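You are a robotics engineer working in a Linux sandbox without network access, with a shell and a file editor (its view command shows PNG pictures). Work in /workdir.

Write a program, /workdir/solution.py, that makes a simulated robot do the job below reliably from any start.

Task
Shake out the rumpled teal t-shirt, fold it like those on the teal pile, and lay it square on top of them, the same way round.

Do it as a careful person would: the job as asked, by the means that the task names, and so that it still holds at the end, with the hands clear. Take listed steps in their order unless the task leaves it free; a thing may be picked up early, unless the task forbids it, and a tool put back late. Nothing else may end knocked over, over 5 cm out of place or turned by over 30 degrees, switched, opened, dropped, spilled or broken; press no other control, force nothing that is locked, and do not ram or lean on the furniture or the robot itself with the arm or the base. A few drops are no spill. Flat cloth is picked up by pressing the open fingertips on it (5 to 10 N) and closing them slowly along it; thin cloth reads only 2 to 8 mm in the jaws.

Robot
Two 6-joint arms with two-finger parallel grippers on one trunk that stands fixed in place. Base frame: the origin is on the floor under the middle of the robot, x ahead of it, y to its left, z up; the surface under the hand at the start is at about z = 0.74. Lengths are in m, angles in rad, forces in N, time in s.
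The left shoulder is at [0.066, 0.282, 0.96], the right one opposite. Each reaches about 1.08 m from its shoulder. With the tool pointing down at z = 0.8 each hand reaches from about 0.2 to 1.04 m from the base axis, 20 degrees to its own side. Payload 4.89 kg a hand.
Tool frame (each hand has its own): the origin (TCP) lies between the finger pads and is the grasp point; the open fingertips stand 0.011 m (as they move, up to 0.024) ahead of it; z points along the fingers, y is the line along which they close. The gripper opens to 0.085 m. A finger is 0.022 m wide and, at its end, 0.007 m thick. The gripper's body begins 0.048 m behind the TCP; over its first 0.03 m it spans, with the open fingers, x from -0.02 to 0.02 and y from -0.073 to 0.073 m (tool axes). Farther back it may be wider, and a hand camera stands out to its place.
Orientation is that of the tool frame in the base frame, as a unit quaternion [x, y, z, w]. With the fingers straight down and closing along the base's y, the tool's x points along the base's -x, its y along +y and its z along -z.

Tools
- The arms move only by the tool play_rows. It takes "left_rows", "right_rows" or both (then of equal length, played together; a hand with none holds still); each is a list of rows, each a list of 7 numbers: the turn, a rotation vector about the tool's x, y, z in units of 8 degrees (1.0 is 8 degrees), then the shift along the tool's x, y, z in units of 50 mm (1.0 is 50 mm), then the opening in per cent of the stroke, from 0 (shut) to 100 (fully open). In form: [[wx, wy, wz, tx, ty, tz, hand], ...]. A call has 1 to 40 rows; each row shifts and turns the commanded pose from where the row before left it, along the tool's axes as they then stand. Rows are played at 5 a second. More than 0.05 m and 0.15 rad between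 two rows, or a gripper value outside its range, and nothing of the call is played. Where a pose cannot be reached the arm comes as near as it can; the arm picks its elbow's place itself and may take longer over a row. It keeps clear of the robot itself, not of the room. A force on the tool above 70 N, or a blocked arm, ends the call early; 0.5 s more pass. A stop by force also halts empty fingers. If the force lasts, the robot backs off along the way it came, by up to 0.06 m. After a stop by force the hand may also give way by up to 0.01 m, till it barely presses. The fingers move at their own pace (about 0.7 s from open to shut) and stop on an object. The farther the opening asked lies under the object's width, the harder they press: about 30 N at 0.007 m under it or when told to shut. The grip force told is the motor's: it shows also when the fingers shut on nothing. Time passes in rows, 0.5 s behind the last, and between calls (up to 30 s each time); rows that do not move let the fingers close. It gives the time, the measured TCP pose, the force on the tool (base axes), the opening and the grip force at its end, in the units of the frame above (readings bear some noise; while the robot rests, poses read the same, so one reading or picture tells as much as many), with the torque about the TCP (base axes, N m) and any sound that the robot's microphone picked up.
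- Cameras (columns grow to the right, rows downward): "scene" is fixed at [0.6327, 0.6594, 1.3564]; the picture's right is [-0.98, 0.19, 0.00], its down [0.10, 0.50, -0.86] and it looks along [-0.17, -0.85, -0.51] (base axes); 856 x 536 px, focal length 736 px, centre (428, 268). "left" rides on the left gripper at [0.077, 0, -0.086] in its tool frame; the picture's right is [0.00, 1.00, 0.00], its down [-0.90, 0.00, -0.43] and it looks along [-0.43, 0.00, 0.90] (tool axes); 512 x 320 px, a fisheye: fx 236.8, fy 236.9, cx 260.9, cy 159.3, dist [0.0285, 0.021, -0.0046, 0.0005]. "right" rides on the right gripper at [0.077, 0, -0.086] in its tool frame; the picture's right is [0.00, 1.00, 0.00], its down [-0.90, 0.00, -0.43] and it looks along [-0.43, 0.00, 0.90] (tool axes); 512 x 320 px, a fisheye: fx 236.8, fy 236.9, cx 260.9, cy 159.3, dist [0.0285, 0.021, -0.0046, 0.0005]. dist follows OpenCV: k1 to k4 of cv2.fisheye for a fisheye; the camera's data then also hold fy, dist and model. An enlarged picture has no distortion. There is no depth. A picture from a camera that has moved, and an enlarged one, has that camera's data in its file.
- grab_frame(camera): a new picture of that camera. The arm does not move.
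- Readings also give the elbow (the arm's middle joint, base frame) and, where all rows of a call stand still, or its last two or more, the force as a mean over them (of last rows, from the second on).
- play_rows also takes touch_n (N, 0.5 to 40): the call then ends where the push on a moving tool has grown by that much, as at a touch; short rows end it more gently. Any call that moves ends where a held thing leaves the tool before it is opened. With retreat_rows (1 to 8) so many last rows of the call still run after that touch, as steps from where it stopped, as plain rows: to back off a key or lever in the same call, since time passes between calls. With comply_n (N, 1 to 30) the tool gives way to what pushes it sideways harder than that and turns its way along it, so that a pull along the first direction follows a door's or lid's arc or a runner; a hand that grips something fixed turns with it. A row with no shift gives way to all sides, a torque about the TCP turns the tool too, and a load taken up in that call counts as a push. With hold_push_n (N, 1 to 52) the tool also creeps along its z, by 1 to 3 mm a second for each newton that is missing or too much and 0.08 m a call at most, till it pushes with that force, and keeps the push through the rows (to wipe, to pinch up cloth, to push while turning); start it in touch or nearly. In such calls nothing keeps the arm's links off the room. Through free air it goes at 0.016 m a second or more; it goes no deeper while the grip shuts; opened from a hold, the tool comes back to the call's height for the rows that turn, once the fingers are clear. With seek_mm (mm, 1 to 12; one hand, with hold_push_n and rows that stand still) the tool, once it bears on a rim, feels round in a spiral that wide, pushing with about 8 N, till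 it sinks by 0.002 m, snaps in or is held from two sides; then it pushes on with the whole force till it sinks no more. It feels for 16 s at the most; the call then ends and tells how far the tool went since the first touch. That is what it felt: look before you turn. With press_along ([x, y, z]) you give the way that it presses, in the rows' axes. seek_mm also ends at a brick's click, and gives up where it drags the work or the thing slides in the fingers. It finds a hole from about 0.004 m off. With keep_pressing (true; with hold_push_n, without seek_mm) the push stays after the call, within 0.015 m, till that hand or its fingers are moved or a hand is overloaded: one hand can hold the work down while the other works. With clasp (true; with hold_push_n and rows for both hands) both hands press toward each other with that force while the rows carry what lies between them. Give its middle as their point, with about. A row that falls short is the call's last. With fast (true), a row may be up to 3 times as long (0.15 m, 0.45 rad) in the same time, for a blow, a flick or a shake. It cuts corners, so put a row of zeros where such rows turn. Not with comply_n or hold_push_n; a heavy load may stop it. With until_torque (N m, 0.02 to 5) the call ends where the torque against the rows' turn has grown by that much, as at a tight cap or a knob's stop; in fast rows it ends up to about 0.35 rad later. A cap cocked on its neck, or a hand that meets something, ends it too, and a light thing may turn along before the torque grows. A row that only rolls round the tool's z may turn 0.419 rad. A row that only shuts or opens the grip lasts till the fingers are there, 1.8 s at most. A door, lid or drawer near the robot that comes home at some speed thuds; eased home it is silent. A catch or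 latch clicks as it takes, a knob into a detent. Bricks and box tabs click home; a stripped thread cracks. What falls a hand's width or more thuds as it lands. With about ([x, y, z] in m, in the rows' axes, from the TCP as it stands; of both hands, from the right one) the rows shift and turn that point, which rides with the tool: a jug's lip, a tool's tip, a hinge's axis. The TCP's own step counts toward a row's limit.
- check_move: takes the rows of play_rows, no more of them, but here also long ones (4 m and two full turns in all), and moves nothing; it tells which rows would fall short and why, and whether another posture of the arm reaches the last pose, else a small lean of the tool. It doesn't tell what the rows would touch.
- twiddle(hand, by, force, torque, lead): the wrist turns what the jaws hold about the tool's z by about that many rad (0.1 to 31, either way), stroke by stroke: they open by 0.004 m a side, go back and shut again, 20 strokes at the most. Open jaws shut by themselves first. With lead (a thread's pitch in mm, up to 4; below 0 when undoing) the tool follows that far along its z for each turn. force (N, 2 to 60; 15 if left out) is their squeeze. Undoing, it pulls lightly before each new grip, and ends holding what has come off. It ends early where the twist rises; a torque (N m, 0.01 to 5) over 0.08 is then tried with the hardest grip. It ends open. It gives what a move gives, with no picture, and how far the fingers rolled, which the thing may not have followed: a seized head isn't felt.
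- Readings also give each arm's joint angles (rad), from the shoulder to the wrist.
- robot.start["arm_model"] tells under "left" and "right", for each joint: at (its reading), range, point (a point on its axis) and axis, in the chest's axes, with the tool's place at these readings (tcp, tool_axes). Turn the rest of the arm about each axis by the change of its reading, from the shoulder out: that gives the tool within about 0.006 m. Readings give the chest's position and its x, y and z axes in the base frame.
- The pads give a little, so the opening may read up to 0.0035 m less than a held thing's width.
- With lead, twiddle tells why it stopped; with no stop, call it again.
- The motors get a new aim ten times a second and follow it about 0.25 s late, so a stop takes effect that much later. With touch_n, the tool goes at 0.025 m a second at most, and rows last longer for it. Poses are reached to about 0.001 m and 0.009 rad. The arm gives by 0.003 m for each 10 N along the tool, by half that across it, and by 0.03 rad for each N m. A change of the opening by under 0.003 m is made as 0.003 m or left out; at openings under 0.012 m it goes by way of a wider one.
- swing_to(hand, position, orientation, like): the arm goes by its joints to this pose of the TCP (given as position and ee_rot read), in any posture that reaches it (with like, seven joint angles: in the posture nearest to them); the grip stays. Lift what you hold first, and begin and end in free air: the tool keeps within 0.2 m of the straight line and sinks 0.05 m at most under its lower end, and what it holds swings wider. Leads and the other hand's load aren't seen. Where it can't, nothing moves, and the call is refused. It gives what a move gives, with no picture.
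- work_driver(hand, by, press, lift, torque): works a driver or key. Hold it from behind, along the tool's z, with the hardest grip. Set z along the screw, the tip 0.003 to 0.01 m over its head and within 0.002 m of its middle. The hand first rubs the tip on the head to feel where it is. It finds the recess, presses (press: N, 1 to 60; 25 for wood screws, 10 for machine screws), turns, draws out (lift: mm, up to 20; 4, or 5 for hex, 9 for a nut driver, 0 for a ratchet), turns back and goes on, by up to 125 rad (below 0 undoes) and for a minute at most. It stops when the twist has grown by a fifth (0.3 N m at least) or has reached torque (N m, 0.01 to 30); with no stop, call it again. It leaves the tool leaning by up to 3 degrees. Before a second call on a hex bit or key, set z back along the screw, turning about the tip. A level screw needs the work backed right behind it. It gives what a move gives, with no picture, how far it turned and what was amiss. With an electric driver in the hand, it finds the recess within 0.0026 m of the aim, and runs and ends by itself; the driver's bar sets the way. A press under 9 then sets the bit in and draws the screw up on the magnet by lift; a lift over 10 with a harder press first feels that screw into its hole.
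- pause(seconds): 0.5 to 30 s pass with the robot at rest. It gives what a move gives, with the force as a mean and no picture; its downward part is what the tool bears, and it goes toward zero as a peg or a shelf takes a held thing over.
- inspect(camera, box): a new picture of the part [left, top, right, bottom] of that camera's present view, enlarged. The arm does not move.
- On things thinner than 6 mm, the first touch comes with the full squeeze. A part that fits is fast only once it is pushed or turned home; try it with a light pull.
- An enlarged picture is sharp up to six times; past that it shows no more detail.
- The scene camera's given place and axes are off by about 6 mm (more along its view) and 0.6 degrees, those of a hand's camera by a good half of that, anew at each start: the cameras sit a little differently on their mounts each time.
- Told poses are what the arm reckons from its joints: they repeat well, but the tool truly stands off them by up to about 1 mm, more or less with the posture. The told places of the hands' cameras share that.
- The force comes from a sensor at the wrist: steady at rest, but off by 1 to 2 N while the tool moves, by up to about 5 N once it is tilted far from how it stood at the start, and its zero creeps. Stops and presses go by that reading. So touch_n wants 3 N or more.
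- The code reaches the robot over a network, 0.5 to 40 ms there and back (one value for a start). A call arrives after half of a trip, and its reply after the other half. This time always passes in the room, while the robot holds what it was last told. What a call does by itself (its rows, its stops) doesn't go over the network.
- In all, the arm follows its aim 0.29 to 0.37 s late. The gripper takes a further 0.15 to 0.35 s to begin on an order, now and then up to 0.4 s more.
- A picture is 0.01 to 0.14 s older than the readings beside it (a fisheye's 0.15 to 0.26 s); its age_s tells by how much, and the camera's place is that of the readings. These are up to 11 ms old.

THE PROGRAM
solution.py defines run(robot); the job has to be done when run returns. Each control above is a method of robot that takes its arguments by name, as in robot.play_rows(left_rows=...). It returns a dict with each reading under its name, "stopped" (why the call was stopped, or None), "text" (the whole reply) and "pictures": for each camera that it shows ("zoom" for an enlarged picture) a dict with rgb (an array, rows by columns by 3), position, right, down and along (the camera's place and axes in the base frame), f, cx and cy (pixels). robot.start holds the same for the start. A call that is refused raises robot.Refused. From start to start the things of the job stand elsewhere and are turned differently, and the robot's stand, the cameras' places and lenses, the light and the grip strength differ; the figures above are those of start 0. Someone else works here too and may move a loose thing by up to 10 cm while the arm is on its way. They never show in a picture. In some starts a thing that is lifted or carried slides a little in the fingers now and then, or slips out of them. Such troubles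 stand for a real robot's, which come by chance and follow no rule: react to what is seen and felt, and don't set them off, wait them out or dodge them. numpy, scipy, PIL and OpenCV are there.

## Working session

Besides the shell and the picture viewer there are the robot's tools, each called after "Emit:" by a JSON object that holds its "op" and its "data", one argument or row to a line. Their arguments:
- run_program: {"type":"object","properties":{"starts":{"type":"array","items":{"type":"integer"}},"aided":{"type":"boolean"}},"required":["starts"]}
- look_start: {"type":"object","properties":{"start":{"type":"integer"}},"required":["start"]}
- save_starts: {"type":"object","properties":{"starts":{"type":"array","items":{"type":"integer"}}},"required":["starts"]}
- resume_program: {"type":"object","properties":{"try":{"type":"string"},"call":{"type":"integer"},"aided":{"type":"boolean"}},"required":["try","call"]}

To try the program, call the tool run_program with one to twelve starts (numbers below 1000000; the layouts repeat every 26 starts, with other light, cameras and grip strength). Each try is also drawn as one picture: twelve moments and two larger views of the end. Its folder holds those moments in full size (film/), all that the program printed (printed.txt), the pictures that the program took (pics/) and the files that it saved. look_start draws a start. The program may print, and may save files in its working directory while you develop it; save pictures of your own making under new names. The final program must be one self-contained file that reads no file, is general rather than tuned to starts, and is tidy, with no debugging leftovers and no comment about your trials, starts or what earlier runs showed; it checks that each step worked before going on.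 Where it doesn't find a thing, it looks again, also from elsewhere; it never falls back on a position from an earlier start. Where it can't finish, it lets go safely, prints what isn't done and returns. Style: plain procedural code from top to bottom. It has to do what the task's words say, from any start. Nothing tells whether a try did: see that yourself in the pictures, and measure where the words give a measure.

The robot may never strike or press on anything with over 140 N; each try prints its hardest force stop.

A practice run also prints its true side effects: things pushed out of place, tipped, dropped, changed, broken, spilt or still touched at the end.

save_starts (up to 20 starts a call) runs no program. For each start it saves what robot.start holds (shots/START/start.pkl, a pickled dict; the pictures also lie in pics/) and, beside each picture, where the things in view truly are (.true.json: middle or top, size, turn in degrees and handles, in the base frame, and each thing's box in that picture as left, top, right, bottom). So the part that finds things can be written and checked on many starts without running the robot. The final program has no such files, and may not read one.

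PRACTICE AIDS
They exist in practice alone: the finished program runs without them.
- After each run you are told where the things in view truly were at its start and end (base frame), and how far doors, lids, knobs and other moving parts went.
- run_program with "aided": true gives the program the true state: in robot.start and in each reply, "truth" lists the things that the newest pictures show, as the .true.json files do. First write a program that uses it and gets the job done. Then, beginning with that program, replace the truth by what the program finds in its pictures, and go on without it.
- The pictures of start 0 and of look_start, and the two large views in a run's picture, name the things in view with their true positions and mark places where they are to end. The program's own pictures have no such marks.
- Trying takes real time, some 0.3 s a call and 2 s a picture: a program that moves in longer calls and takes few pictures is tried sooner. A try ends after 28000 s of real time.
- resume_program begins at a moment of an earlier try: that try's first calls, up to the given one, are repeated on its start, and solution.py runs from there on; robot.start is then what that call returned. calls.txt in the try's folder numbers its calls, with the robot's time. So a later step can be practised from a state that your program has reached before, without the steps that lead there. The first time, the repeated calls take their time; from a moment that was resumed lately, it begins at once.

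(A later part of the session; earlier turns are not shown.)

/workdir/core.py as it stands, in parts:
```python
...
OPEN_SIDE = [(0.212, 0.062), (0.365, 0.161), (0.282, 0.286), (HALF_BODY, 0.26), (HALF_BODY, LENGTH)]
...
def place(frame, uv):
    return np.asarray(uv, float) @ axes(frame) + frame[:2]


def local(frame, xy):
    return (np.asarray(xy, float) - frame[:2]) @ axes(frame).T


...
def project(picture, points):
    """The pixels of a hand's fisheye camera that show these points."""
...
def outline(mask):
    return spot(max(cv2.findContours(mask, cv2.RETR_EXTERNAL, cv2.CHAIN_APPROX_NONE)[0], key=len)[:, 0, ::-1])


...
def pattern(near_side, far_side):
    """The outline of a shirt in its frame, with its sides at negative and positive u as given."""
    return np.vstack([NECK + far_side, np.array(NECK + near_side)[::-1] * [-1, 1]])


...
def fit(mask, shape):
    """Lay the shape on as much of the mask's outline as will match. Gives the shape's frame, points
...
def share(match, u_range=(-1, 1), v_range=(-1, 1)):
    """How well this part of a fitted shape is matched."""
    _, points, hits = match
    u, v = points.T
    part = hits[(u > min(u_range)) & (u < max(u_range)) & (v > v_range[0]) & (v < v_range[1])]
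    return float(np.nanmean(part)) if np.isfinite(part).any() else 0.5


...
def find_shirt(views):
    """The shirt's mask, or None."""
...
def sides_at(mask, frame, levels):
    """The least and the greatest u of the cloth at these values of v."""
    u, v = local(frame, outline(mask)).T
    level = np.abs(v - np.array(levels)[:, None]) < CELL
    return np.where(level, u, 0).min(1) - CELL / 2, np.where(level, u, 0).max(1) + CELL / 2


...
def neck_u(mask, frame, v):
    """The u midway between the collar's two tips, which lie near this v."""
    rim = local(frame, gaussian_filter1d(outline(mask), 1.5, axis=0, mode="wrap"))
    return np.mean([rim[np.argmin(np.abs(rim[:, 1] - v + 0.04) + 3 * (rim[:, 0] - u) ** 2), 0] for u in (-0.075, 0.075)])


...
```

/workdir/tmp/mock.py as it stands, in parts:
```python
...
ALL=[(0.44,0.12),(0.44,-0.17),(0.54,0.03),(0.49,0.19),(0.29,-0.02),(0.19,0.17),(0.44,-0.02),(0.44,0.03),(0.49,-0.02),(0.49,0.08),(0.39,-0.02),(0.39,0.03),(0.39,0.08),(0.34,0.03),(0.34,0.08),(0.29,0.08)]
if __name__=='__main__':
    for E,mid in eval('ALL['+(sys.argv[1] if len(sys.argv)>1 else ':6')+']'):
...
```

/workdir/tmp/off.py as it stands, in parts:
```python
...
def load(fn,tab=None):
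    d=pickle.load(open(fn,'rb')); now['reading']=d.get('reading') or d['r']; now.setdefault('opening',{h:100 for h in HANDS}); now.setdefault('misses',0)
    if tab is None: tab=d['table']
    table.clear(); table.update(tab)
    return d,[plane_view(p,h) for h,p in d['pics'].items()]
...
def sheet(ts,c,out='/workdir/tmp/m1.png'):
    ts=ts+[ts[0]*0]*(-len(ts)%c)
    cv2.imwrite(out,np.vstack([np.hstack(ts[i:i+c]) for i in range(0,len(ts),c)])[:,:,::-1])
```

View /workdir/tmp/m2.png

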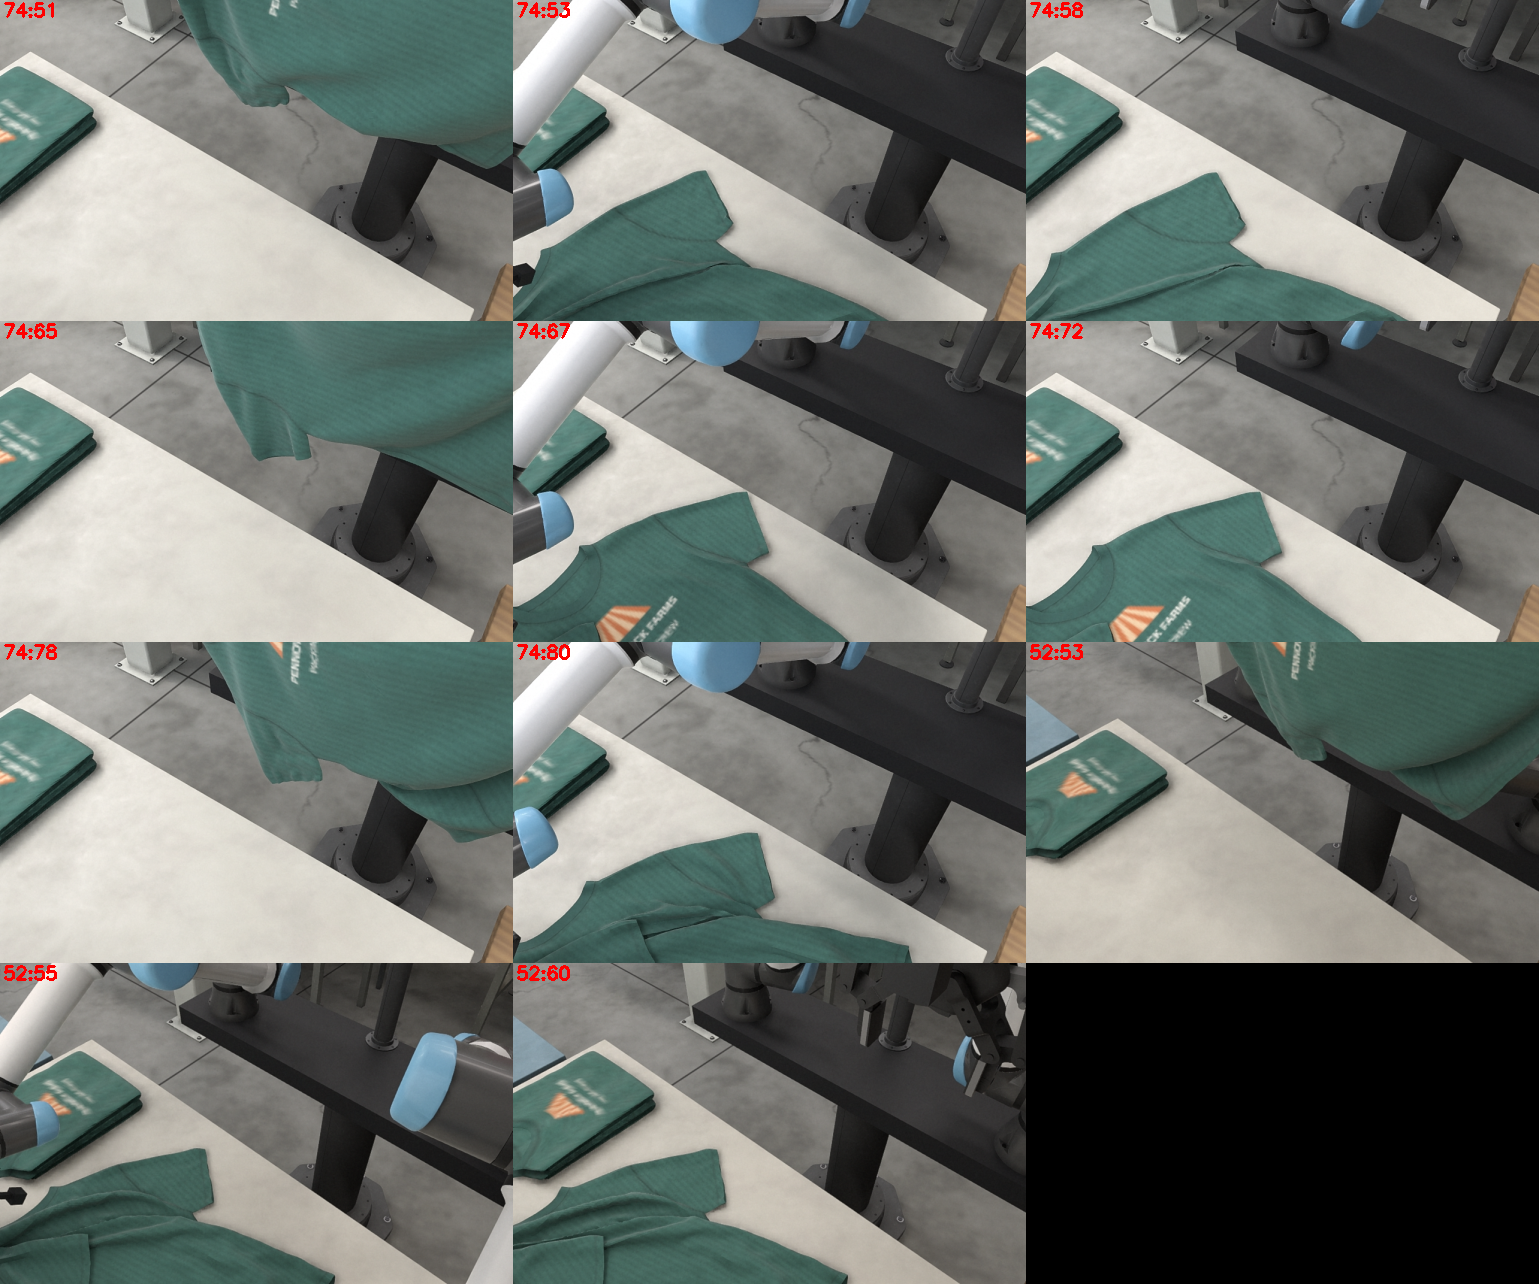

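```bash
cd /workdir; cat > tmp/t31.py <<'E'
exec(open('/workdir/tmp/off.py').read())
import re
for run in sorted(glob.glob('runs/02[013]_*')+glob.glob('runs/019_*')):
    log=open(run+'/log.txt').read().split('\n'); print(run)
    looks=sorted(glob.glob(run+'/*_look.pkl')); nums=[int(f[-12:-9]) for f in looks]
    for i,l in enumerate(log):
        m=re.match(r'== (turn_over|spread_by_shoulders) (\d+) (.*)',l)
        if not m: continue
        n=int(m[2]); nxt=None
        for f,k in zip(looks,nums):
            if k>n and len(pickle.load(open(f,'rb'))['pics'])==2: nxt=f; break
        if nxt is None: continue
        ws=[re.search(r'w(0\.\d+)',x)[1] for x in log[i:i+14] if re.search(r'pinch<\w+\[1\d\]',x)]
        d,vs=load(nxt); mask=find_shirt(vs); 
        try: f,q,h=match=fit(mask,pattern(OPEN_SIDE,OPEN_SIDE))
        except RuntimeError: continue
        if abs(f[2])>0.4: print('  ',m[1][:9],n,'not across',ws); continue
        f=np.r_[place(f,(neck_u(mask,f,0),0)),f[2]]
        rim=outline(mask); L=local(f,rim); nc=L[np.argmax(L@[-1,1])]; fc=L[np.argmax(L@[1,1])]
        T=local(f,np.array(d['T']['own_corners'])[:2,:2]); T=T[np.argsort(T[:,0])]
        lo,hi=sides_at(mask,f,[0.34,0.45,0.56])
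        tip=L[np.argmin(L[:,0])]
        print('  ',m[1][:9],n,m[3][-8:],ws[-1:] if m[1][0]=='s' else ws[:1],'roll %.3f hemw %.3f flap %.3f'%(np.linalg.norm(T[0]-nc),np.linalg.norm(fc-nc),np.linalg.norm(T[1]-fc)),'w',np.round(hi-lo,3),'far',np.round(hi,3),'nc',np.round(nc,2),'tip',np.round(tip,2),'ang %.2f'%f[2],'share %.2f'%share(match,(-1,0)))
E
python3 tmp/t31.py
```

```text
runs/019_start0
   spread_by 34 [] ['0.0043'] roll 0.012 hemw 0.373 flap 0.053 w [0.403 0.403 0.405] far [0.165 0.168 0.173] nc [-0.23  0.66] tip [-0.36  0.16] ang 0.00 share 0.82
   turn_over 55 [0.175] ['0.004'] roll 0.022 hemw 0.383 flap 0.031 w [0.405 0.405 0.4  ] far [0.172 0.176 0.171] nc [-0.21  0.66] tip [-0.36  0.16] ang 0.01 share 0.84
   turn_over 68 [0.147] ['0.0036'] roll 0.023 hemw 0.396 flap 0.047 w [0.383 0.398 0.4  ] far [0.167 0.172 0.174] nc [-0.22  0.66] tip [-0.35  0.19] ang 0.02 share 0.72
   turn_over 81 [0.175] ['0.0036'] roll 0.037 hemw 0.393 flap 0.006 w [0.41  0.403 0.403] far [0.169 0.162 0.165] nc [-0.23  0.65] tip [-0.34  0.17] ang -0.02 share 0.57
   spread_by 94 [] ['0.0036'] roll 0.040 hemw 0.449 flap 0.025 w [0.35  0.399 0.431] far [0.088 0.126 0.158] nc [-0.27  0.67] tip [-0.3   0.24] ang 0.32 share 0.45
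runs/019_start13
   spread_by 43 not across []
   spread_by 47 not across []
   spread_by 51 not across []
   spread_by 55 not across []
   spread_by 59 not across []
   spread_by 63 not across []
   spread_by 67 not across []
   spread_by 71 not across []
   spread_by 75 not across []
   spread_by 79 not across []
   spread_by 83 not across []
   spread_by 87 not across []
   spread_by 91 not across []
   spread_by 95 not across []
   spread_by 99 not across []
   spread_by 103 not across []
   spread_by 107 not across []
   spread_by 111 not across []
   spread_by 115 not across []
   spread_by 119 not across []
   spread_by 123 not across []
runs/019_start17
   spread_by 9 not across []
   spread_by 13 not across []
   spread_by 17 not across []
   spread_by 21 not across []
   spread_by 25 not across []
   spread_by 29 not across []
   spread_by 33 not across []
   spread_by 37 not across []
   spread_by 41 not across []
   spread_by 45 not across []
   spread_by 49 not across []
   spread_by 53 not across []
   spread_by 57 not across []
   spread_by 61 not across []
   spread_by 65 not across []
   spread_by 69 not across []
   spread_by 73 not across []
   spread_by 77 not across []
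   spread_by 81 not across []
   spread_by 85 not across []
   spread_by 89 not across []
   spread_by 93 not across []
   spread_by 97 not across []
runs/019_start22
   spread_by 34 [] ['0.0027'] roll 0.044 hemw 0.460 flap 0.079 w [0.404 0.427 0.459] far [0.148 0.145 0.16 ] nc [-0.3  0.6] tip [-0.36  0.16] ang 0.09 share 0.47
   spread_by 55 [] [] roll 0.038 hemw 0.463 flap 0.090 w [0.412 0.432 0.468] far [0.158 0.153 0.17 ] nc [-0.3  0.6] tip [-0.36  0.16] ang 0.10 share 0.48
   spread_by 59 [] [] roll 0.038 hemw 0.463 flap 0.090 w [0.412 0.432 0.464] far [0.153 0.148 0.16 ] nc [-0.3  0.6] tip [-0.36  0.16] ang 0.09 share 0.48
   spread_by 63 [] [] roll 0.038 hemw 0.463 flap 0.090 w [0.412 0.432 0.464] far [0.153 0.147 0.159] nc [-0.3  0.6] tip [-0.36  0.17] ang 0.09 share 0.47
   spread_by 67 [] [] roll 0.038 hemw 0.461 flap 0.088 w [0.412 0.432 0.467] far [0.156 0.152 0.168] nc [-0.3  0.6] tip [-0.36  0.16] ang 0.10 share 0.48
   spread_by 71 [] [] roll 0.038 hemw 0.463 flap 0.090 w [0.412 0.432 0.465] far [0.154 0.149 0.161] nc [-0.3  0.6] tip [-0.36  0.16] ang 0.09 share 0.47
   spread_by 75 [] [] roll 0.038 hemw 0.463 flap 0.090 w [0.409 0.432 0.465] far [0.155 0.153 0.166] nc [-0.3  0.6] tip [-0.36  0.16] ang 0.10 share 0.48
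   spread_by 79 [] [] roll 0.038 hemw 0.461 flap 0.088 w [0.412 0.432 0.464] far [0.153 0.148 0.16 ] nc [-0.3  0.6] tip [-0.36  0.17] ang 0.09 share 0.48
   spread_by 83 [] [] roll 0.038 hemw 0.463 flap 0.090 w [0.409 0.432 0.465] far [0.151 0.148 0.161] nc [-0.3  0.6] tip [-0.36  0.16] ang 0.09 share 0.47
   spread_by 87 [] [] roll 0.038 hemw 0.463 flap 0.090 w [0.412 0.432 0.464] far [0.155 0.15  0.162] nc [-0.3  0.6] tip [-0.36  0.16] ang 0.09 share 0.48
   spread_by 91 [] [] roll 0.037 hemw 0.463 flap 0.091 w [0.412 0.432 0.465] far [0.155 0.15  0.162] nc [-0.3  0.6] tip [-0.36  0.17] ang 0.09 share 0.48
   spread_by 95 [] [] roll 0.037 hemw 0.462 flap 0.090 w [0.414 0.432 0.465] far [0.155 0.151 0.164] nc [-0.3  0.6] tip [-0.36  0.16] ang 0.09 share 0.47
   spread_by 99 [] [] roll 0.033 hemw 0.460 flap 0.090 w [0.412 0.432 0.464] far [0.152 0.147 0.159] nc [-0.3  0.6] tip [-0.36  0.16] ang 0.09 share 0.48
   spread_by 103 [] [] roll 0.038 hemw 0.460 flap 0.088 w [0.412 0.43  0.465] far [0.156 0.149 0.164] nc [-0.3  0.6] tip [-0.36  0.17] ang 0.09 share 0.48
   spread_by 107 [] [] roll 0.038 hemw 0.460 flap 0.088 w [0.409 0.432 0.467] far [0.155 0.153 0.169] nc [-0.3  0.6] tip [-0.36  0.16] ang 0.10 share 0.47
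   spread_by 111 [] [] roll 0.038 hemw 0.463 flap 0.090 w [0.409 0.432 0.465] far [0.153 0.15  0.162] nc [-0.3  0.6] tip [-0.36  0.16] ang 0.09 share 0.47
   spread_by 115 [] [] roll 0.037 hemw 0.462 flap 0.090 w [0.412 0.432 0.464] far [0.15  0.147 0.159] nc [-0.3  0.6] tip [-0.36  0.16] ang 0.09 share 0.48
   spread_by 119 [] [] roll 0.038 hemw 0.461 flap 0.088 w [0.412 0.432 0.465] far [0.154 0.148 0.16 ] nc [-0.3  0.6] tip [-0.36  0.17] ang 0.09 share 0.48
   spread_by 123 [] [] roll 0.038 hemw 0.463 flap 0.090 w [0.409 0.432 0.465] far [0.153 0.151 0.164] nc [-0.3  0.6] tip [-0.36  0.17] ang 0.09 share 0.48
   spread_by 127 [] [] roll 0.038 hemw 0.465 flap 0.092 w [0.409 0.432 0.464] far [0.151 0.148 0.16 ] nc [-0.3  0.6] tip [-0.36  0.16] ang 0.09 share 0.48
   spread_by 131 [] [] roll 0.038 hemw 0.463 flap 0.090 w [0.412 0.432 0.464] far [0.155 0.149 0.161] nc [-0.3  0.6] tip [-0.36  0.16] ang 0.09 share 0.48
   spread_by 135 [] [] roll 0.038 hemw 0.460 flap 0.088 w [0.412 0.432 0.465] far [0.153 0.148 0.16 ] nc [-0.3  0.6] tip [-0.36  0.16] ang 0.09 share 0.47
runs/019_start3
   spread_by 9 not across []
   spread_by 13 not across []
   spread_by 17 not across []
   spread_by 21 not across ['0.01']
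   spread_by 42 [] ['0.0032'] roll 0.032 hemw 0.438 flap 0.029 w [0.395 0.42  0.448] far [0.164 0.166 0.177] nc [-0.27  0.62] tip [-0.36  0.17] ang 0.04 share 0.52
   spread_by 63 not across ['0.0032', '0.0024']
   spread_by 101 not across ['0.0024', '0.0032']
runs/019_start9
   spread_by 26 [] ['0.0039'] roll 0.010 hemw 0.432 flap 0.017 w [0.409 0.427 0.452] far [0.181 0.18  0.187] nc [-0.26  0.63] tip [-0.36  0.17] ang 0.09 share 0.65
   spread_by 47 [] ['0.0039'] roll 0.016 hemw 0.390 flap 0.027 w [0.361 0.373 0.378] far [0.128 0.15  0.159] nc [-0.23  0.61] tip [-0.34  0.17] ang 0.06 share 0.60
   spread_by 85 not across ['0.0039', '0.0039']
runs/020_start0
   spread_by 78 [] ['0.004'] roll 0.019 hemw 0.368 flap 0.038 w [0.403 0.403 0.393] far [0.17  0.177 0.18 ] nc [-0.18  0.66] tip [-0.36  0.16] ang 0.02 share 0.65
   turn_over 98 [0.147] ['0.0043'] roll 0.022 hemw 0.380 flap 0.051 w [0.378 0.378 0.383] far [0.154 0.153 0.156] nc [-0.22  0.67] tip [-0.35  0.17] ang -0.00 share 0.92
runs/020_start13
   spread_by 51 not across ['0.0029']
   spread_by 59 [] ['0.0044'] roll 0.022 hemw 0.363 flap 0.034 w [0.373 0.38  0.375] far [0.142 0.149 0.151] nc [-0.21  0.67] tip [-0.36  0.17] ang -0.01 share 0.76
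   turn_over 79 [0.147] ['0.0032'] roll 0.020 hemw 0.395 flap 0.061 w [0.395 0.4   0.403] far [0.156 0.161 0.167] nc [-0.23  0.67] tip [-0.36  0.17] ang 0.01 share 0.85
runs/020_start17
runs/020_start22
   spread_by 82 not across ['0.0032']
runs/020_start3
   spread_by 63 [] ['0.0024'] roll 0.044 hemw 0.433 flap 0.056 w [0.36  0.398 0.425] far [0.14  0.14  0.142] nc [-0.28  0.59] tip [-0.36  0.18] ang -0.03 share 0.54
   turn_over 83 [0.175] ['0.0032'] roll 0.072 hemw 0.371 flap 0.009 w [0.378 0.38  0.38 ] far [0.164 0.159 0.163] nc [-0.21  0.66] tip [-0.32  0.2 ] ang 0.03 share 0.57
   turn_over 95 [0.147] ['0.004'] roll 0.073 hemw 0.378 flap 0.018 w [0.353 0.363 0.381] far [0.156 0.159 0.166] nc [-0.21  0.64] tip [-0.32  0.19] ang 0.04 share 0.49
runs/020_start9
   spread_by 27 [] ['0.0039'] roll 0.024 hemw 0.396 flap 0.028 w [0.371 0.394 0.399] far [0.149 0.162 0.175] nc [-0.22  0.65] tip [-0.34  0.17] ang 0.07 share 0.70
   turn_over 47 [0.175] ['0.0037'] roll 0.025 hemw 0.405 flap 0.026 w [0.403 0.398 0.4  ] far [0.162 0.169 0.174] nc [-0.22  0.67] tip [-0.32  0.2 ] ang -0.00 share 0.70
   turn_over 59 [0.147] ['0.0048'] roll 0.039 hemw 0.375 flap 0.036 w [0.37  0.373 0.378] far [0.144 0.147 0.154] nc [-0.21  0.67] tip [-0.32  0.19] ang 0.02 share 0.76
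runs/021_start26
   spread_by 110 [] ['0.0019'] roll 0.092 hemw 0.454 flap 0.090 w [0.368 0.435 0.388] far [0.142 0.147 0.14 ] nc [-0.31  0.53] tip [-0.34  0.19] ang -0.02 share 0.39
   spread_by 130 [] [] roll 0.086 hemw 0.454 flap 0.095 w [0.373 0.44  0.393] far [0.141 0.148 0.14 ] nc [-0.31  0.53] tip [-0.34  0.18] ang -0.02 share 0.39
   spread_by 134 [] [] roll 0.086 hemw 0.456 flap 0.097 w [0.373 0.44  0.393] far [0.14  0.148 0.14 ] nc [-0.31  0.53] tip [-0.34  0.18] ang -0.03 share 0.39
   spread_by 138 [] ['0.0042'] roll 0.086 hemw 0.456 flap 0.097 w [0.373 0.44  0.393] far [0.14  0.148 0.14 ] nc [-0.31  0.53] tip [-0.34  0.19] ang -0.03 share 0.39
   spread_by 161 [] ['0.0042'] roll 0.020 hemw 0.418 flap 0.035 w [0.409 0.416 0.424] far [0.156 0.163 0.173] nc [-0.24  0.62] tip [-0.35  0.12] ang 0.07 share 0.46
runs/021_start29
   spread_by 28 [] ['0.0034'] roll 0.008 hemw 0.361 flap 0.074 w [0.363 0.378 0.375] far [0.138 0.14  0.142] nc [-0.22  0.65] tip [-0.36  0.17] ang 0.04 share 0.77
   turn_over 48 [0.175] ['0.0042'] roll 0.030 hemw 0.378 flap 0.046 w [0.363 0.37  0.38 ] far [0.131 0.14  0.148] nc [-0.22  0.67] tip [-0.36  0.17] ang -0.01 share 0.86
   turn_over 60 [0.135] ['0.0034'] roll 0.029 hemw 0.355 flap 0.057 w [0.35  0.348 0.358] far [0.129 0.126 0.13 ] nc [-0.23  0.67] tip [-0.35  0.19] ang -0.00 share 0.87
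   spread_by 103 not across ['0.0023', '0.0027']
runs/021_start35
   spread_by 28 [] ['0.0036'] roll 0.008 hemw 0.401 flap 0.053 w [0.398 0.416 0.411] far [0.165 0.178 0.178] nc [-0.23  0.66] tip [-0.37  0.17] ang 0.05 share 0.90
   turn_over 48 [0.175] ['0.0043'] roll 0.025 hemw 0.380 flap 0.044 w [0.378 0.378 0.375] far [0.144 0.143 0.146] nc [-0.22  0.67] tip [-0.33  0.17] ang 0.02 share 0.64
   turn_over 60 [0.135] ['0.0036'] roll 0.021 hemw 0.375 flap 0.068 w [0.355 0.365 0.375] far [0.123 0.131 0.145] nc [-0.23  0.67] tip [-0.35  0.18] ang 0.03 share 0.88
runs/021_start39
runs/021_start43
   spread_by 47 [] ['0.0023'] roll 0.049 hemw 0.450 flap 0.064 w [0.388 0.413 0.44 ] far [0.164 0.165 0.167] nc [-0.27  0.61] tip [-0.35  0.16] ang 0.04 share 0.53
   turn_over 67 [0.175] ['0.0039'] roll 0.056 hemw 0.380 flap 0.020 w [0.36  0.368 0.38 ] far [0.152 0.147 0.155] nc [-0.22  0.65] tip [-0.33  0.2 ] ang -0.02 share 0.65
   turn_over 79 [0.135] ['0.0039'] roll 0.061 hemw 0.363 flap 0.044 w [0.325 0.328 0.353] far [0.1   0.093 0.097] nc [-0.26  0.64] tip [-0.34  0.19] ang -0.04 share 0.68
   turn_over 91 [0.175] ['0.0039'] roll 0.068 hemw 0.393 flap 0.016 w [0.345 0.358 0.383] far [0.137 0.135 0.149] nc [-0.23  0.64] tip [-0.34  0.19] ang 0.02 share 0.54
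   turn_over 103 [0.135] ['0.0035'] roll 0.079 hemw 0.360 flap 0.039 w [0.32  0.331 0.353] far [0.096 0.091 0.093] nc [-0.27  0.65] tip [-0.34  0.19] ang -0.05 share 0.61
runs/021_start48
   spread_by 28 [] ['0.0044'] roll 0.011 hemw 0.394 flap 0.061 w [0.386 0.396 0.393] far [0.159 0.159 0.161] nc [-0.22  0.65] tip [-0.36  0.17] ang 0.05 share 0.71
   turn_over 48 [0.175] ['0.0048'] roll 0.029 hemw 0.380 flap 0.060 w [0.388 0.385 0.378] far [0.151 0.153 0.154] nc [-0.22  0.67] tip [-0.35  0.18] ang 0.01 share 0.73
   turn_over 60 [0.135] ['0.0044'] roll 0.035 hemw 0.351 flap 0.085 w [0.338 0.348 0.343] far [0.114 0.126 0.127] nc [-0.21  0.67] tip [-0.32  0.21] ang 0.04 share 0.59
   spread_by 91 [] ['0.0048'] roll 0.014 hemw 0.364 flap 0.048 w [0.378 0.375 0.373] far [0.15  0.151 0.152] nc [-0.21  0.69] tip [-0.35  0.17] ang -0.01 share 0.85
   turn_over 111 [0.135] ['0.0044'] roll 0.007 hemw 0.375 flap 0.106 w [0.37  0.375 0.375] far [0.139 0.143 0.145] nc [-0.22  0.69] tip [-0.35  0.18] ang -0.00 share 0.86
runs/023_start52
   spread_by 28 [] ['0.0029'] roll 0.079 hemw 0.434 flap 0.067 w [0.378 0.41  0.433] far [0.138 0.128 0.121] nc [-0.31  0.57] tip [-0.35  0.17] ang -0.02 share 0.51
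   turn_over 48 [0.175] ['0.0036'] roll 0.087 hemw 0.378 flap 0.011 w [0.353 0.368 0.381] far [0.154 0.148 0.143] nc [-0.24  0.62] tip [-0.33  0.21] ang -0.05 share 0.36
   turn_over 60 0000001] ['0.0043'] roll 0.094 hemw 0.350 flap 0.004 w [0.322 0.337 0.355] far [0.069 0.041 0.016] nc [-0.34  0.59] tip [-0.34  0.58] ang -0.20 share 0.50
   turn_over 72 [0.175] ['0.0043'] roll 0.105 hemw 0.370 flap 0.013 w [0.366 0.378 0.376] far [0.165 0.159 0.153] nc [-0.22  0.62] tip [-0.32  0.21] ang -0.06 share 0.36
   turn_over 84 not across ['0.004']
   spread_by 115 [] ['0.0047'] roll 0.139 hemw 0.429 flap 0.140 w [0.377 0.42  0.292] far [0.126 0.115 0.099] nc [-0.31  0.49] tip [-0.34  0.18] ang -0.10 share 0.41
runs/023_start57
   spread_by 110 [] ['0.004'] roll 0.006 hemw 0.336 flap 0.047 w [0.396 0.383 0.366] far [0.157 0.151 0.15 ] nc [-0.19  0.67] tip [-0.37  0.17] ang -0.05 share 0.69
runs/023_start60
   spread_by 28 [] ['0.0052'] roll 0.004 hemw 0.360 flap 0.037 w [0.38  0.375 0.375] far [0.137 0.136 0.143] nc [-0.21  0.67] tip [-0.37  0.16] ang 0.02 share 0.82
   turn_over 48 [0.175] ['0.0036'] roll 0.022 hemw 0.373 flap 0.049 w [0.395 0.393 0.39 ] far [0.161 0.156 0.154] nc [-0.22  0.67] tip [-0.36  0.18] ang -0.02 share 0.91
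   turn_over 60 0000001] ['0.0048'] roll 0.021 hemw 0.365 flap 0.077 w [0.36  0.358 0.368] far [0.134 0.137 0.137] nc [-0.23  0.67] tip [-0.36  0.18] ang -0.02 share 0.89
runs/023_start63
   spread_by 47 [] ['0.0035'] roll 0.015 hemw 0.378 flap 0.075 w [0.405 0.398 0.395] far [0.159 0.155 0.156] nc [-0.23  0.68] tip [-0.38  0.17] ang -0.03 share 0.87
   turn_over 67 0000001] ['0.0035'] roll 0.024 hemw 0.358 flap 0.076 w [0.353 0.358 0.368] far [0.125 0.129 0.137] nc [-0.23  0.67] tip [-0.35  0.16] ang 0.03 share 0.91
runs/023_start69
   spread_by 28 [] ['0.0045'] roll 0.010 hemw 0.383 flap 0.069 w [0.39  0.395 0.398] far [0.155 0.159 0.164] nc [-0.22  0.67] tip [-0.36  0.16] ang 0.02 share 0.89
   turn_over 48 [0.175] ['0.0035'] roll 0.010 hemw 0.388 flap 0.061 w [0.398 0.4   0.403] far [0.164 0.164 0.164] nc [-0.23  0.68] tip [-0.34  0.17] ang -0.02 share 0.91
   turn_over 60 0000001] ['0.004'] roll 0.016 hemw 0.363 flap 0.088 w [0.365 0.365 0.365] far [0.136 0.138 0.138] nc [-0.23  0.68] tip [-0.32  0.2 ] ang -0.00 share 0.92
runs/023_start74
   spread_by 28 [] ['0.0029'] roll 0.024 hemw 0.438 flap 0.006 w [0.39  0.421 0.436] far [0.172 0.19  0.198] nc [-0.23  0.64] tip [-0.36  0.17] ang 0.16 share 0.72
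   turn_over 48 [0.175] ['0.0043'] roll 0.050 hemw 0.375 flap 0.017 w [0.398 0.388 0.375] far [0.164 0.157 0.15 ] nc [-0.22  0.65] tip [-0.36  0.18] ang -0.04 share 0.84
   turn_over 60 0000001] ['0.0036'] roll 0.116 hemw 0.459 flap 0.139 w [0.373 0.418 0.421] far [0.133 0.119 0.114] nc [-0.32  0.54] tip [-0.35  0.18] ang -0.06 share 0.53
   spread_by 119 [] ['0.0043'] roll 0.017 hemw 0.381 flap 0.042 w [0.369 0.376 0.374] far [0.134 0.142 0.143] nc [-0.22  0.66] tip [-0.37  0.16] ang 0.07 share 0.87
```

```bash
cd /workdir; python3 tmp/sh.py 0.9 4 023:74:35:126 023:60:35 023:69:35 023:63:54 023:57:117 021:43:54 021:26:117:168 021:29:35:110 021:35:35 021:48:35:98 020:3:70 020:13:66
```

```text
(no output)
```

View /workdir/tmp/m1.png

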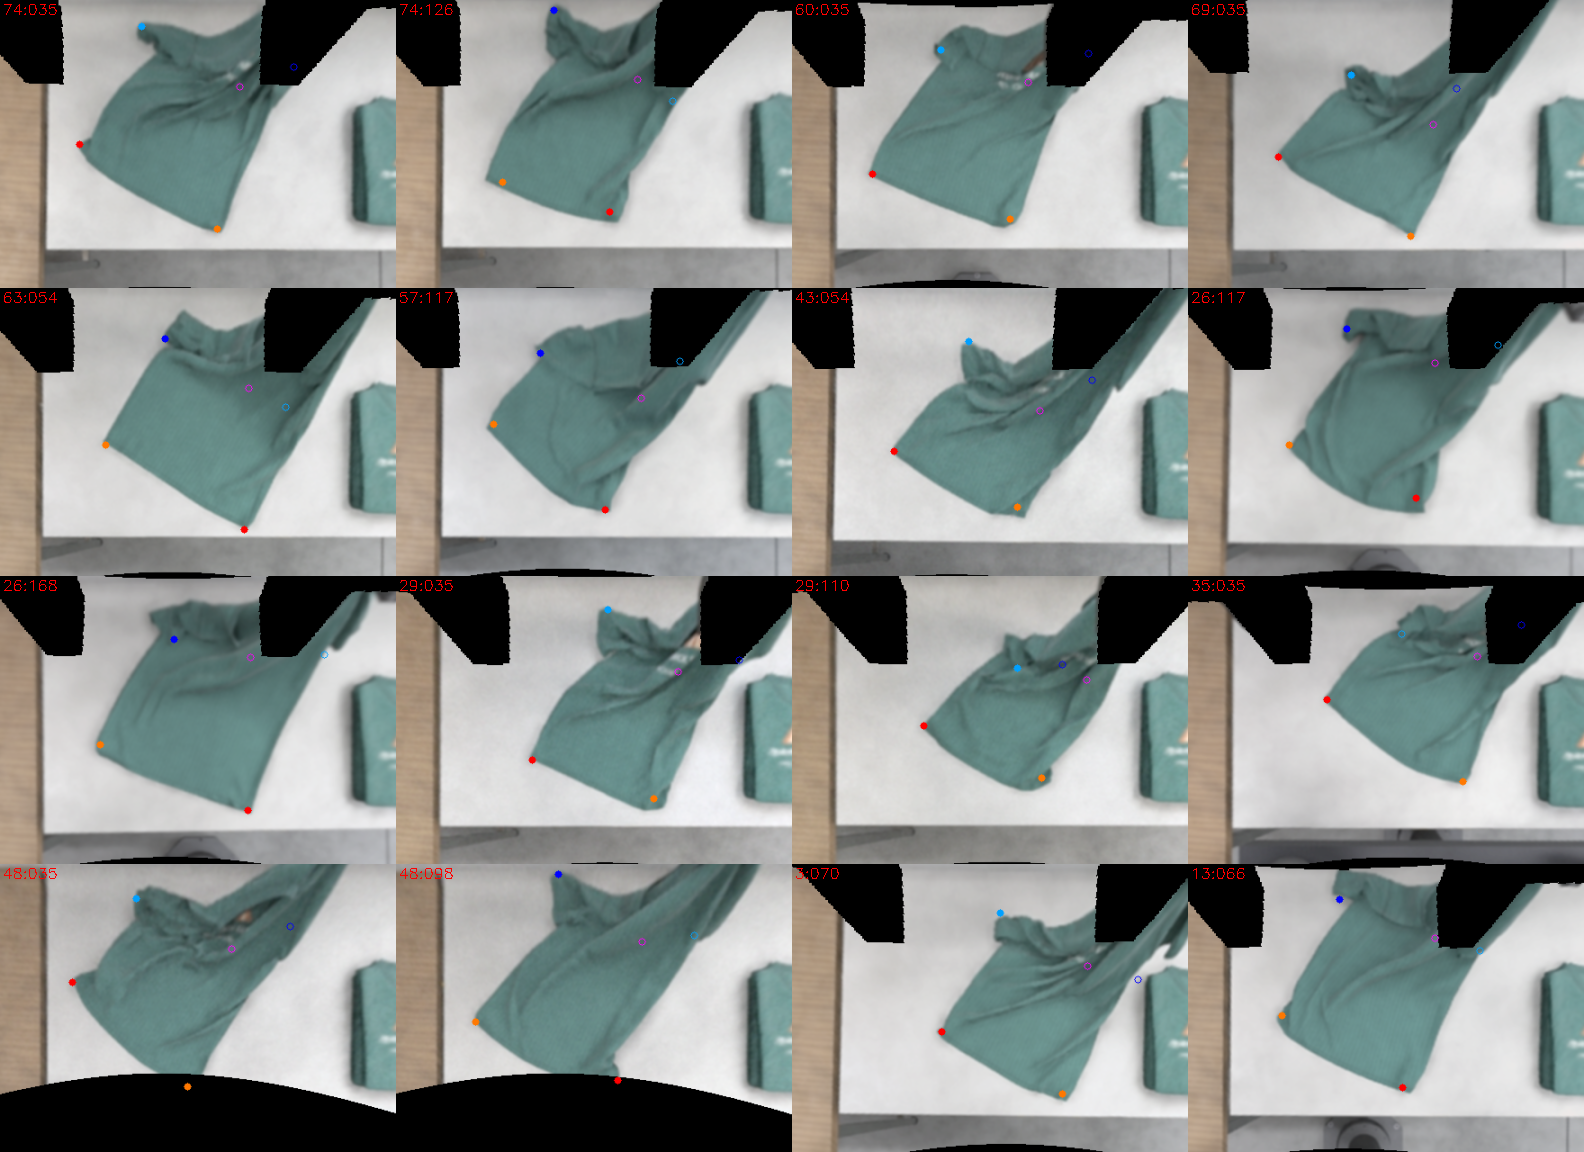

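```bash
cd /workdir; cat > tmp/t32.py <<'E'
exec(open('/workdir/tmp/off.py').read())
def hi(fn,z,c,ang,size=0.5,res=0.001):
    d=pickle.load(open(fn,'rb')); out=[]
    for h,p in d['pics'].items():
        U,V=np.meshgrid(np.arange(-size/2+0.06,size/2-0.06,res),np.arange(-size/2,size/2,res))
        xy=place(np.r_[c,ang],np.dstack([-U,V]))
        a,b=project(p,np.dstack([xy,np.full_like(U,z)]))
        im=cv2.remap(p['rgb'],a,b,cv2.INTER_CUBIC); im=np.uint8(255*np.clip(im/np.percentile(im,95)*0.95,0,1)**0.7)
        for k in range(-20,21,5):
            cv2.line(im,(0,int(size/2/res+k*0.01/res)),(8,int(size/2/res+k*0.01/res)),(255,0,0)); cv2.line(im,(int((size/2-0.06)/res+k*0.01/res),0),(int((size/2-0.06)/res+k*0.01/res),8),(255,0,0))
        cv2.putText(im,fn[-20:-9],(12,490),0,0.5,(255,0,0),1); out.append(im)
    return out
if __name__=='__main__':
    r='runs/023_start60/%03d_look.pkl'
    print(sorted(int(f[-12:-9]) for f in glob.glob('runs/023_start60/*.pkl')))
    ts=hi(r%100,0.775,(0.691,-0.534),np.pi/2)+hi(r%130,0.775,(0.624,-0.148),3.151)+hi(r%130,0.75,(0.619,0.236),3.18)+hi(r%137,0.785,(0.624,-0.148),3.151)+hi(r%156,0.785,(0.672,-0.217),np.pi/2)+hi(r%196,0.785,(0.674,-0.543),np.pi/2)
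    r='runs/023_start69/%03d_look.pkl'
    print(sorted(int(f[-12:-9]) for f in glob.glob('runs/023_start69/*.pkl')))
    ts+=hi(r%134,0.775,(0.746,-0.25),3.174)+hi(r%141,0.785,(0.746,-0.25),3.174)
    sheet(ts,4)
E
python3 tmp/t32.py
```

```text
[3, 5, 8, 15, 27, 35, 47, 59, 71, 80, 86, 92, 95, 97, 100, 108, 127, 130, 137, 139, 156, 164, 172, 180, 188, 196]
[3, 5, 8, 15, 27, 35, 47, 59, 71, 80, 86, 92, 95, 97, 100, 108, 131, 134, 141, 143, 150, 158, 166, 174, 181, 188]
```

View /workdir/tmp/m1.png

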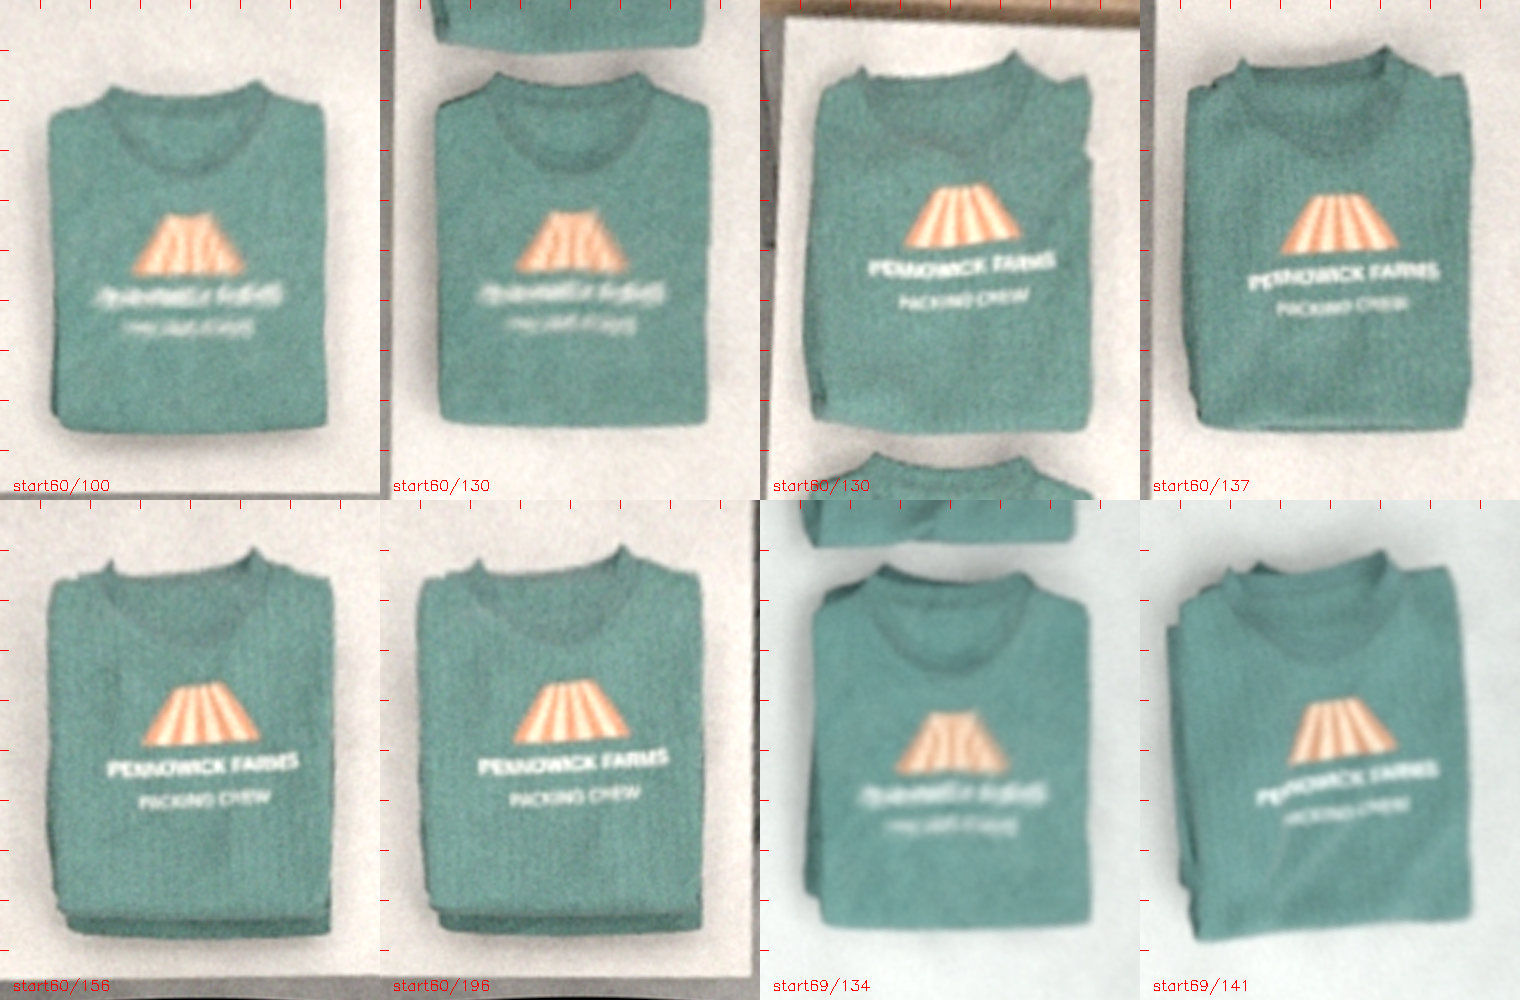

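```bash
cd /workdir; python3 - <<'E'
import json,glob
for n in (5,8,19):
  for f in glob.glob(f'shots/{n}/pics/*.true.json'):
    t=json.load(open(f)); t=t if isinstance(t,list) else t.get('things',t)
    for x in t:
        if 'teal' in x['name']: print(f[-24:],x)
E
python3 - <<'E'
import pickle
d=pickle.load(open('/workdir/runs/023_start60/196_look.pkl','rb')); print(d['T']); print([t for t in d['reading'].get('truth',[])])
d=pickle.load(open('/workdir/runs/023_start60/095_look.pkl','rb')); print(d['T'])
E
```

```text
pics/000_scene.true.json {'name': 'teal t-shirt', 'centre': [0.689, -0.073, 0.785], 'corners': [[0.621, -0.149, 0.83], [0.783, -0.132, 0.741], [0.808, 0.035, 0.742], [0.589, 0.034, 0.741]], 'top_z': 0.873, 'own_corners': [[0.693, -0.084, 0.795], [0.763, -0.028, 0.741], [0.716, -0.077, 0.741], [0.637, 0.041, 0.741]], 'lies_open': 0.13, 'neck': [0.678, -0.036, 0.744], 'box': [309, 336, 519, 536]}
pics/000_scene.true.json {'name': 'folded teal t-shirt', 'centre': [0.741, -0.584, 0.769], 'size': [0.286, 0.372, 0.02], 'yaw': -89.0, 'tilt': 0, 'foot_top_z': [0.76, 0.779], 'box': [0, 322, 110, 536]}
pics/000_right.true.json {'name': 'teal t-shirt', 'centre': [0.689, -0.073, 0.785], 'corners': [[0.621, -0.149, 0.83], [0.783, -0.132, 0.741], [0.808, 0.035, 0.742], [0.589, 0.034, 0.741]], 'top_z': 0.873, 'own_corners': [[0.693, -0.084, 0.795], [0.763, -0.028, 0.741], [0.716, -0.077, 0.741], [0.637, 0.041, 0.741]], 'lies_open': 0.13, 'neck': [0.678, -0.036, 0.744], 'box': [332, 117, 432, 239]}
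pics/000_right.true.json {'name': 'folded teal t-shirt', 'centre': [0.741, -0.584, 0.769], 'size': [0.286, 0.372, 0.02], 'yaw': -89.0, 'tilt': 0, 'foot_top_z': [0.76, 0.779], 'box': [77, 110, 216, 252]}
/pics/000_left.true.json {'name': 'teal t-shirt', 'centre': [0.689, -0.073, 0.785], 'corners': [[0.621, -0.149, 0.83], [0.783, -0.132, 0.741], [0.808, 0.035, 0.742], [0.589, 0.034, 0.741]], 'top_z': 0.873, 'own_corners': [[0.693, -0.084, 0.795], [0.763, -0.028, 0.741], [0.716, -0.077, 0.741], [0.637, 0.041, 0.741]], 'lies_open': 0.13, 'neck': [0.678, -0.036, 0.744], 'box': [43, 56, 188, 201]}
/pics/000_left.true.json {'name': 'folded teal t-shirt', 'centre': [0.741, -0.584, 0.769], 'size': [0.286, 0.372, 0.02], 'yaw': -89.0, 'tilt': 0, 'foot_top_z': [0.76, 0.779], 'box': [-23, 73, 34, 211]}
pics/000_scene.true.json {'name': 'teal t-shirt', 'centre': [0.698, -0.022, 0.785], 'corners': [[0.587, 0.073, 0.741], [0.638, -0.106, 0.83], [0.797, -0.071, 0.741], [0.805, 0.097, 0.742]], 'top_z': 0.873, 'own_corners': [[0.702, -0.033, 0.795], [0.766, 0.03, 0.741], [0.725, -0.024, 0.741], [0.634, 0.086, 0.741]], 'lies_open': 0.13, 'neck': [0.682, 0.013, 0.744], 'box': [203, 347, 449, 536]}
pics/000_scene.true.json {'name': 'folded teal t-shirt', 'centre': [0.691, -0.534, 0.769], 'size': [0.286, 0.372, 0.02], 'yaw': -89.0, 'tilt': 0, 'foot_top_z': [0.76, 0.779], 'box': [0, 191, 252, 348]}
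pics/000_scene.true.json {'name': 'folded teal t-shirt', 'centre': [0.708, -0.529, 0.749], 'size': [0.286, 0.372, 0.02], 'yaw': -91.0, 'tilt': 0, 'foot_top_z': [0.736, 0.762], 'box': [0, 258, 253, 364]}
pics/000_right.true.json {'name': 'teal t-shirt', 'centre': [0.698, -0.022, 0.785], 'corners': [[0.587, 0.073, 0.741], [0.638, -0.106, 0.83], [0.797, -0.071, 0.741], [0.805, 0.097, 0.742]], 'top_z': 0.873, 'own_corners': [[0.702, -0.033, 0.795], [0.766, 0.03, 0.741], [0.725, -0.024, 0.741], [0.634, 0.086, 0.741]], 'lies_open': 0.13, 'neck': [0.682, 0.013, 0.744], 'box': [320, 58, 440, 206]}
pics/000_right.true.json {'name': 'folded teal t-shirt', 'centre': [0.691, -0.534, 0.769], 'size': [0.286, 0.372, 0.02], 'yaw': -89.0, 'tilt': 0, 'foot_top_z': [0.76, 0.779], 'box': [21, 10, 186, 211]}
pics/000_right.true.json {'name': 'folded teal t-shirt', 'centre': [0.708, -0.529, 0.749], 'size': [0.286, 0.372, 0.02], 'yaw': -91.0, 'tilt': 0, 'foot_top_z': [0.736, 0.762], 'box': [139, 20, 189, 199]}
/pics/000_left.true.json {'name': 'teal t-shirt', 'centre': [0.698, -0.022, 0.785], 'corners': [[0.587, 0.073, 0.741], [0.638, -0.106, 0.83], [0.797, -0.071, 0.741], [0.805, 0.097, 0.742]], 'top_z': 0.873, 'own_corners': [[0.702, -0.033, 0.795], [0.766, 0.03, 0.741], [0.725, -0.024, 0.741], [0.634, 0.086, 0.741]], 'lies_open': 0.13, 'neck': [0.682, 0.013, 0.744], 'box': [60, 115, 196, 250]}
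/pics/000_left.true.json {'name': 'folded teal t-shirt', 'centre': [0.691, -0.534, 0.769], 'size': [0.286, 0.372, 0.02], 'yaw': -89.0, 'tilt': 0, 'foot_top_z': [0.76, 0.779], 'box': [-22, 93, 34, 223]}
/pics/000_left.true.json {'name': 'folded teal t-shirt', 'centre': [0.708, -0.529, 0.749], 'size': [0.286, 0.372, 0.02], 'yaw': -91.0, 'tilt': 0, 'foot_top_z': [0.736, 0.762], 'box': [-10, 96, 39, 220]}
pics/000_scene.true.json {'name': 'teal t-shirt', 'centre': [0.637, 0.002, 0.785], 'corners': [[0.559, -0.065, 0.83], [0.722, -0.068, 0.741], [0.767, 0.094, 0.742], [0.55, 0.12, 0.741]], 'top_z': 0.873, 'own_corners': [[0.638, -0.009, 0.795], [0.715, 0.038, 0.741], [0.662, -0.005, 0.741], [0.598, 0.122, 0.741]], 'lies_open': 0.13, 'neck': [0.63, 0.04, 0.744], 'box': [362, 258, 565, 426]}
pics/000_scene.true.json {'name': 'folded teal t-shirt', 'centre': [0.591, -0.484, 0.769], 'size': [0.286, 0.372, 0.02], 'yaw': -89.0, 'tilt': 0, 'foot_top_z': [0.76, 0.779], 'box': [742, 440, 856, 536]}
pics/000_right.true.json {'name': 'teal t-shirt', 'centre': [0.637, 0.002, 0.785], 'corners': [[0.559, -0.065, 0.83], [0.722, -0.068, 0.741], [0.767, 0.094, 0.742], [0.55, 0.12, 0.741]], 'top_z': 0.873, 'own_corners': [[0.638, -0.009, 0.795], [0.715, 0.038, 0.741], [0.662, -0.005, 0.741], [0.598, 0.122, 0.741]], 'lies_open': 0.13, 'neck': [0.63, 0.04, 0.744], 'box': [294, 94, 410, 219]}
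pics/000_right.true.json {'name': 'folded teal t-shirt', 'centre': [0.591, -0.484, 0.769], 'size': [0.286, 0.372, 0.02], 'yaw': -89.0, 'tilt': 0, 'foot_top_z': [0.76, 0.779], 'box': [32, 27, 185, 211]}
/pics/000_left.true.json {'name': 'teal t-shirt', 'centre': [0.637, 0.002, 0.785], 'corners': [[0.559, -0.065, 0.83], [0.722, -0.068, 0.741], [0.767, 0.094, 0.742], [0.55, 0.12, 0.741]], 'top_z': 0.873, 'own_corners': [[0.638, -0.009, 0.795], [0.715, 0.038, 0.741], [0.662, -0.005, 0.741], [0.598, 0.122, 0.741]], 'lies_open': 0.13, 'neck': [0.63, 0.04, 0.744], 'box': [25, 59, 163, 202]}
/pics/000_left.true.json {'name': 'folded teal t-shirt', 'centre': [0.591, -0.484, 0.769], 'size': [0.286, 0.372, 0.02], 'yaw': -89.0, 'tilt': 0, 'foot_top_z': [0.76, 0.779], 'box': [-24, 64, 19, 182]}
{'name': 'teal t-shirt', 'centre': [0.682, -0.533, 0.79], 'corners': [[0.517, -0.412, 0.789], [0.518, -0.666, 0.793], [0.863, -0.674, 0.774], [0.841, -0.397, 0.789]], 'top_z': 0.817, 'own_corners': [[0.794, -0.457, 0.793], [0.794, -0.591, 0.785], [0.778, -0.478, 0.794], [0.741, -0.574, 0.784]], 'lies_open': 0.29, 'neck': [0.868, -0.523, 0.768]}
[{'name': 'teal t-shirt', 'centre': [0.682, -0.533, 0.79], 'corners': [[0.517, -0.412, 0.789], [0.518, -0.666, 0.793], [0.863, -0.674, 0.774], [0.841, -0.397, 0.789]], 'top_z': 0.817, 'own_corners': [[0.794, -0.457, 0.793], [0.794, -0.591, 0.785], [0.778, -0.478, 0.794], [0.741, -0.574, 0.784]], 'lies_open': 0.29, 'neck': [0.868, -0.523, 0.768]}]
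{'name': 'teal t-shirt', 'centre': [0.618, 0.211, 0.752], 'corners': [[0.49, 0.38, 0.753], [0.49, 0.054, 0.758], [0.764, 0.054, 0.754], [0.751, 0.408, 0.75]], 'top_z': 0.796, 'own_corners': [[0.548, 0.312, 0.749], [0.68, 0.308, 0.746], [0.559, 0.307, 0.759], [0.656, 0.259, 0.745]], 'lies_open': 0.3, 'neck': [0.604, 0.405, 0.742]}
```

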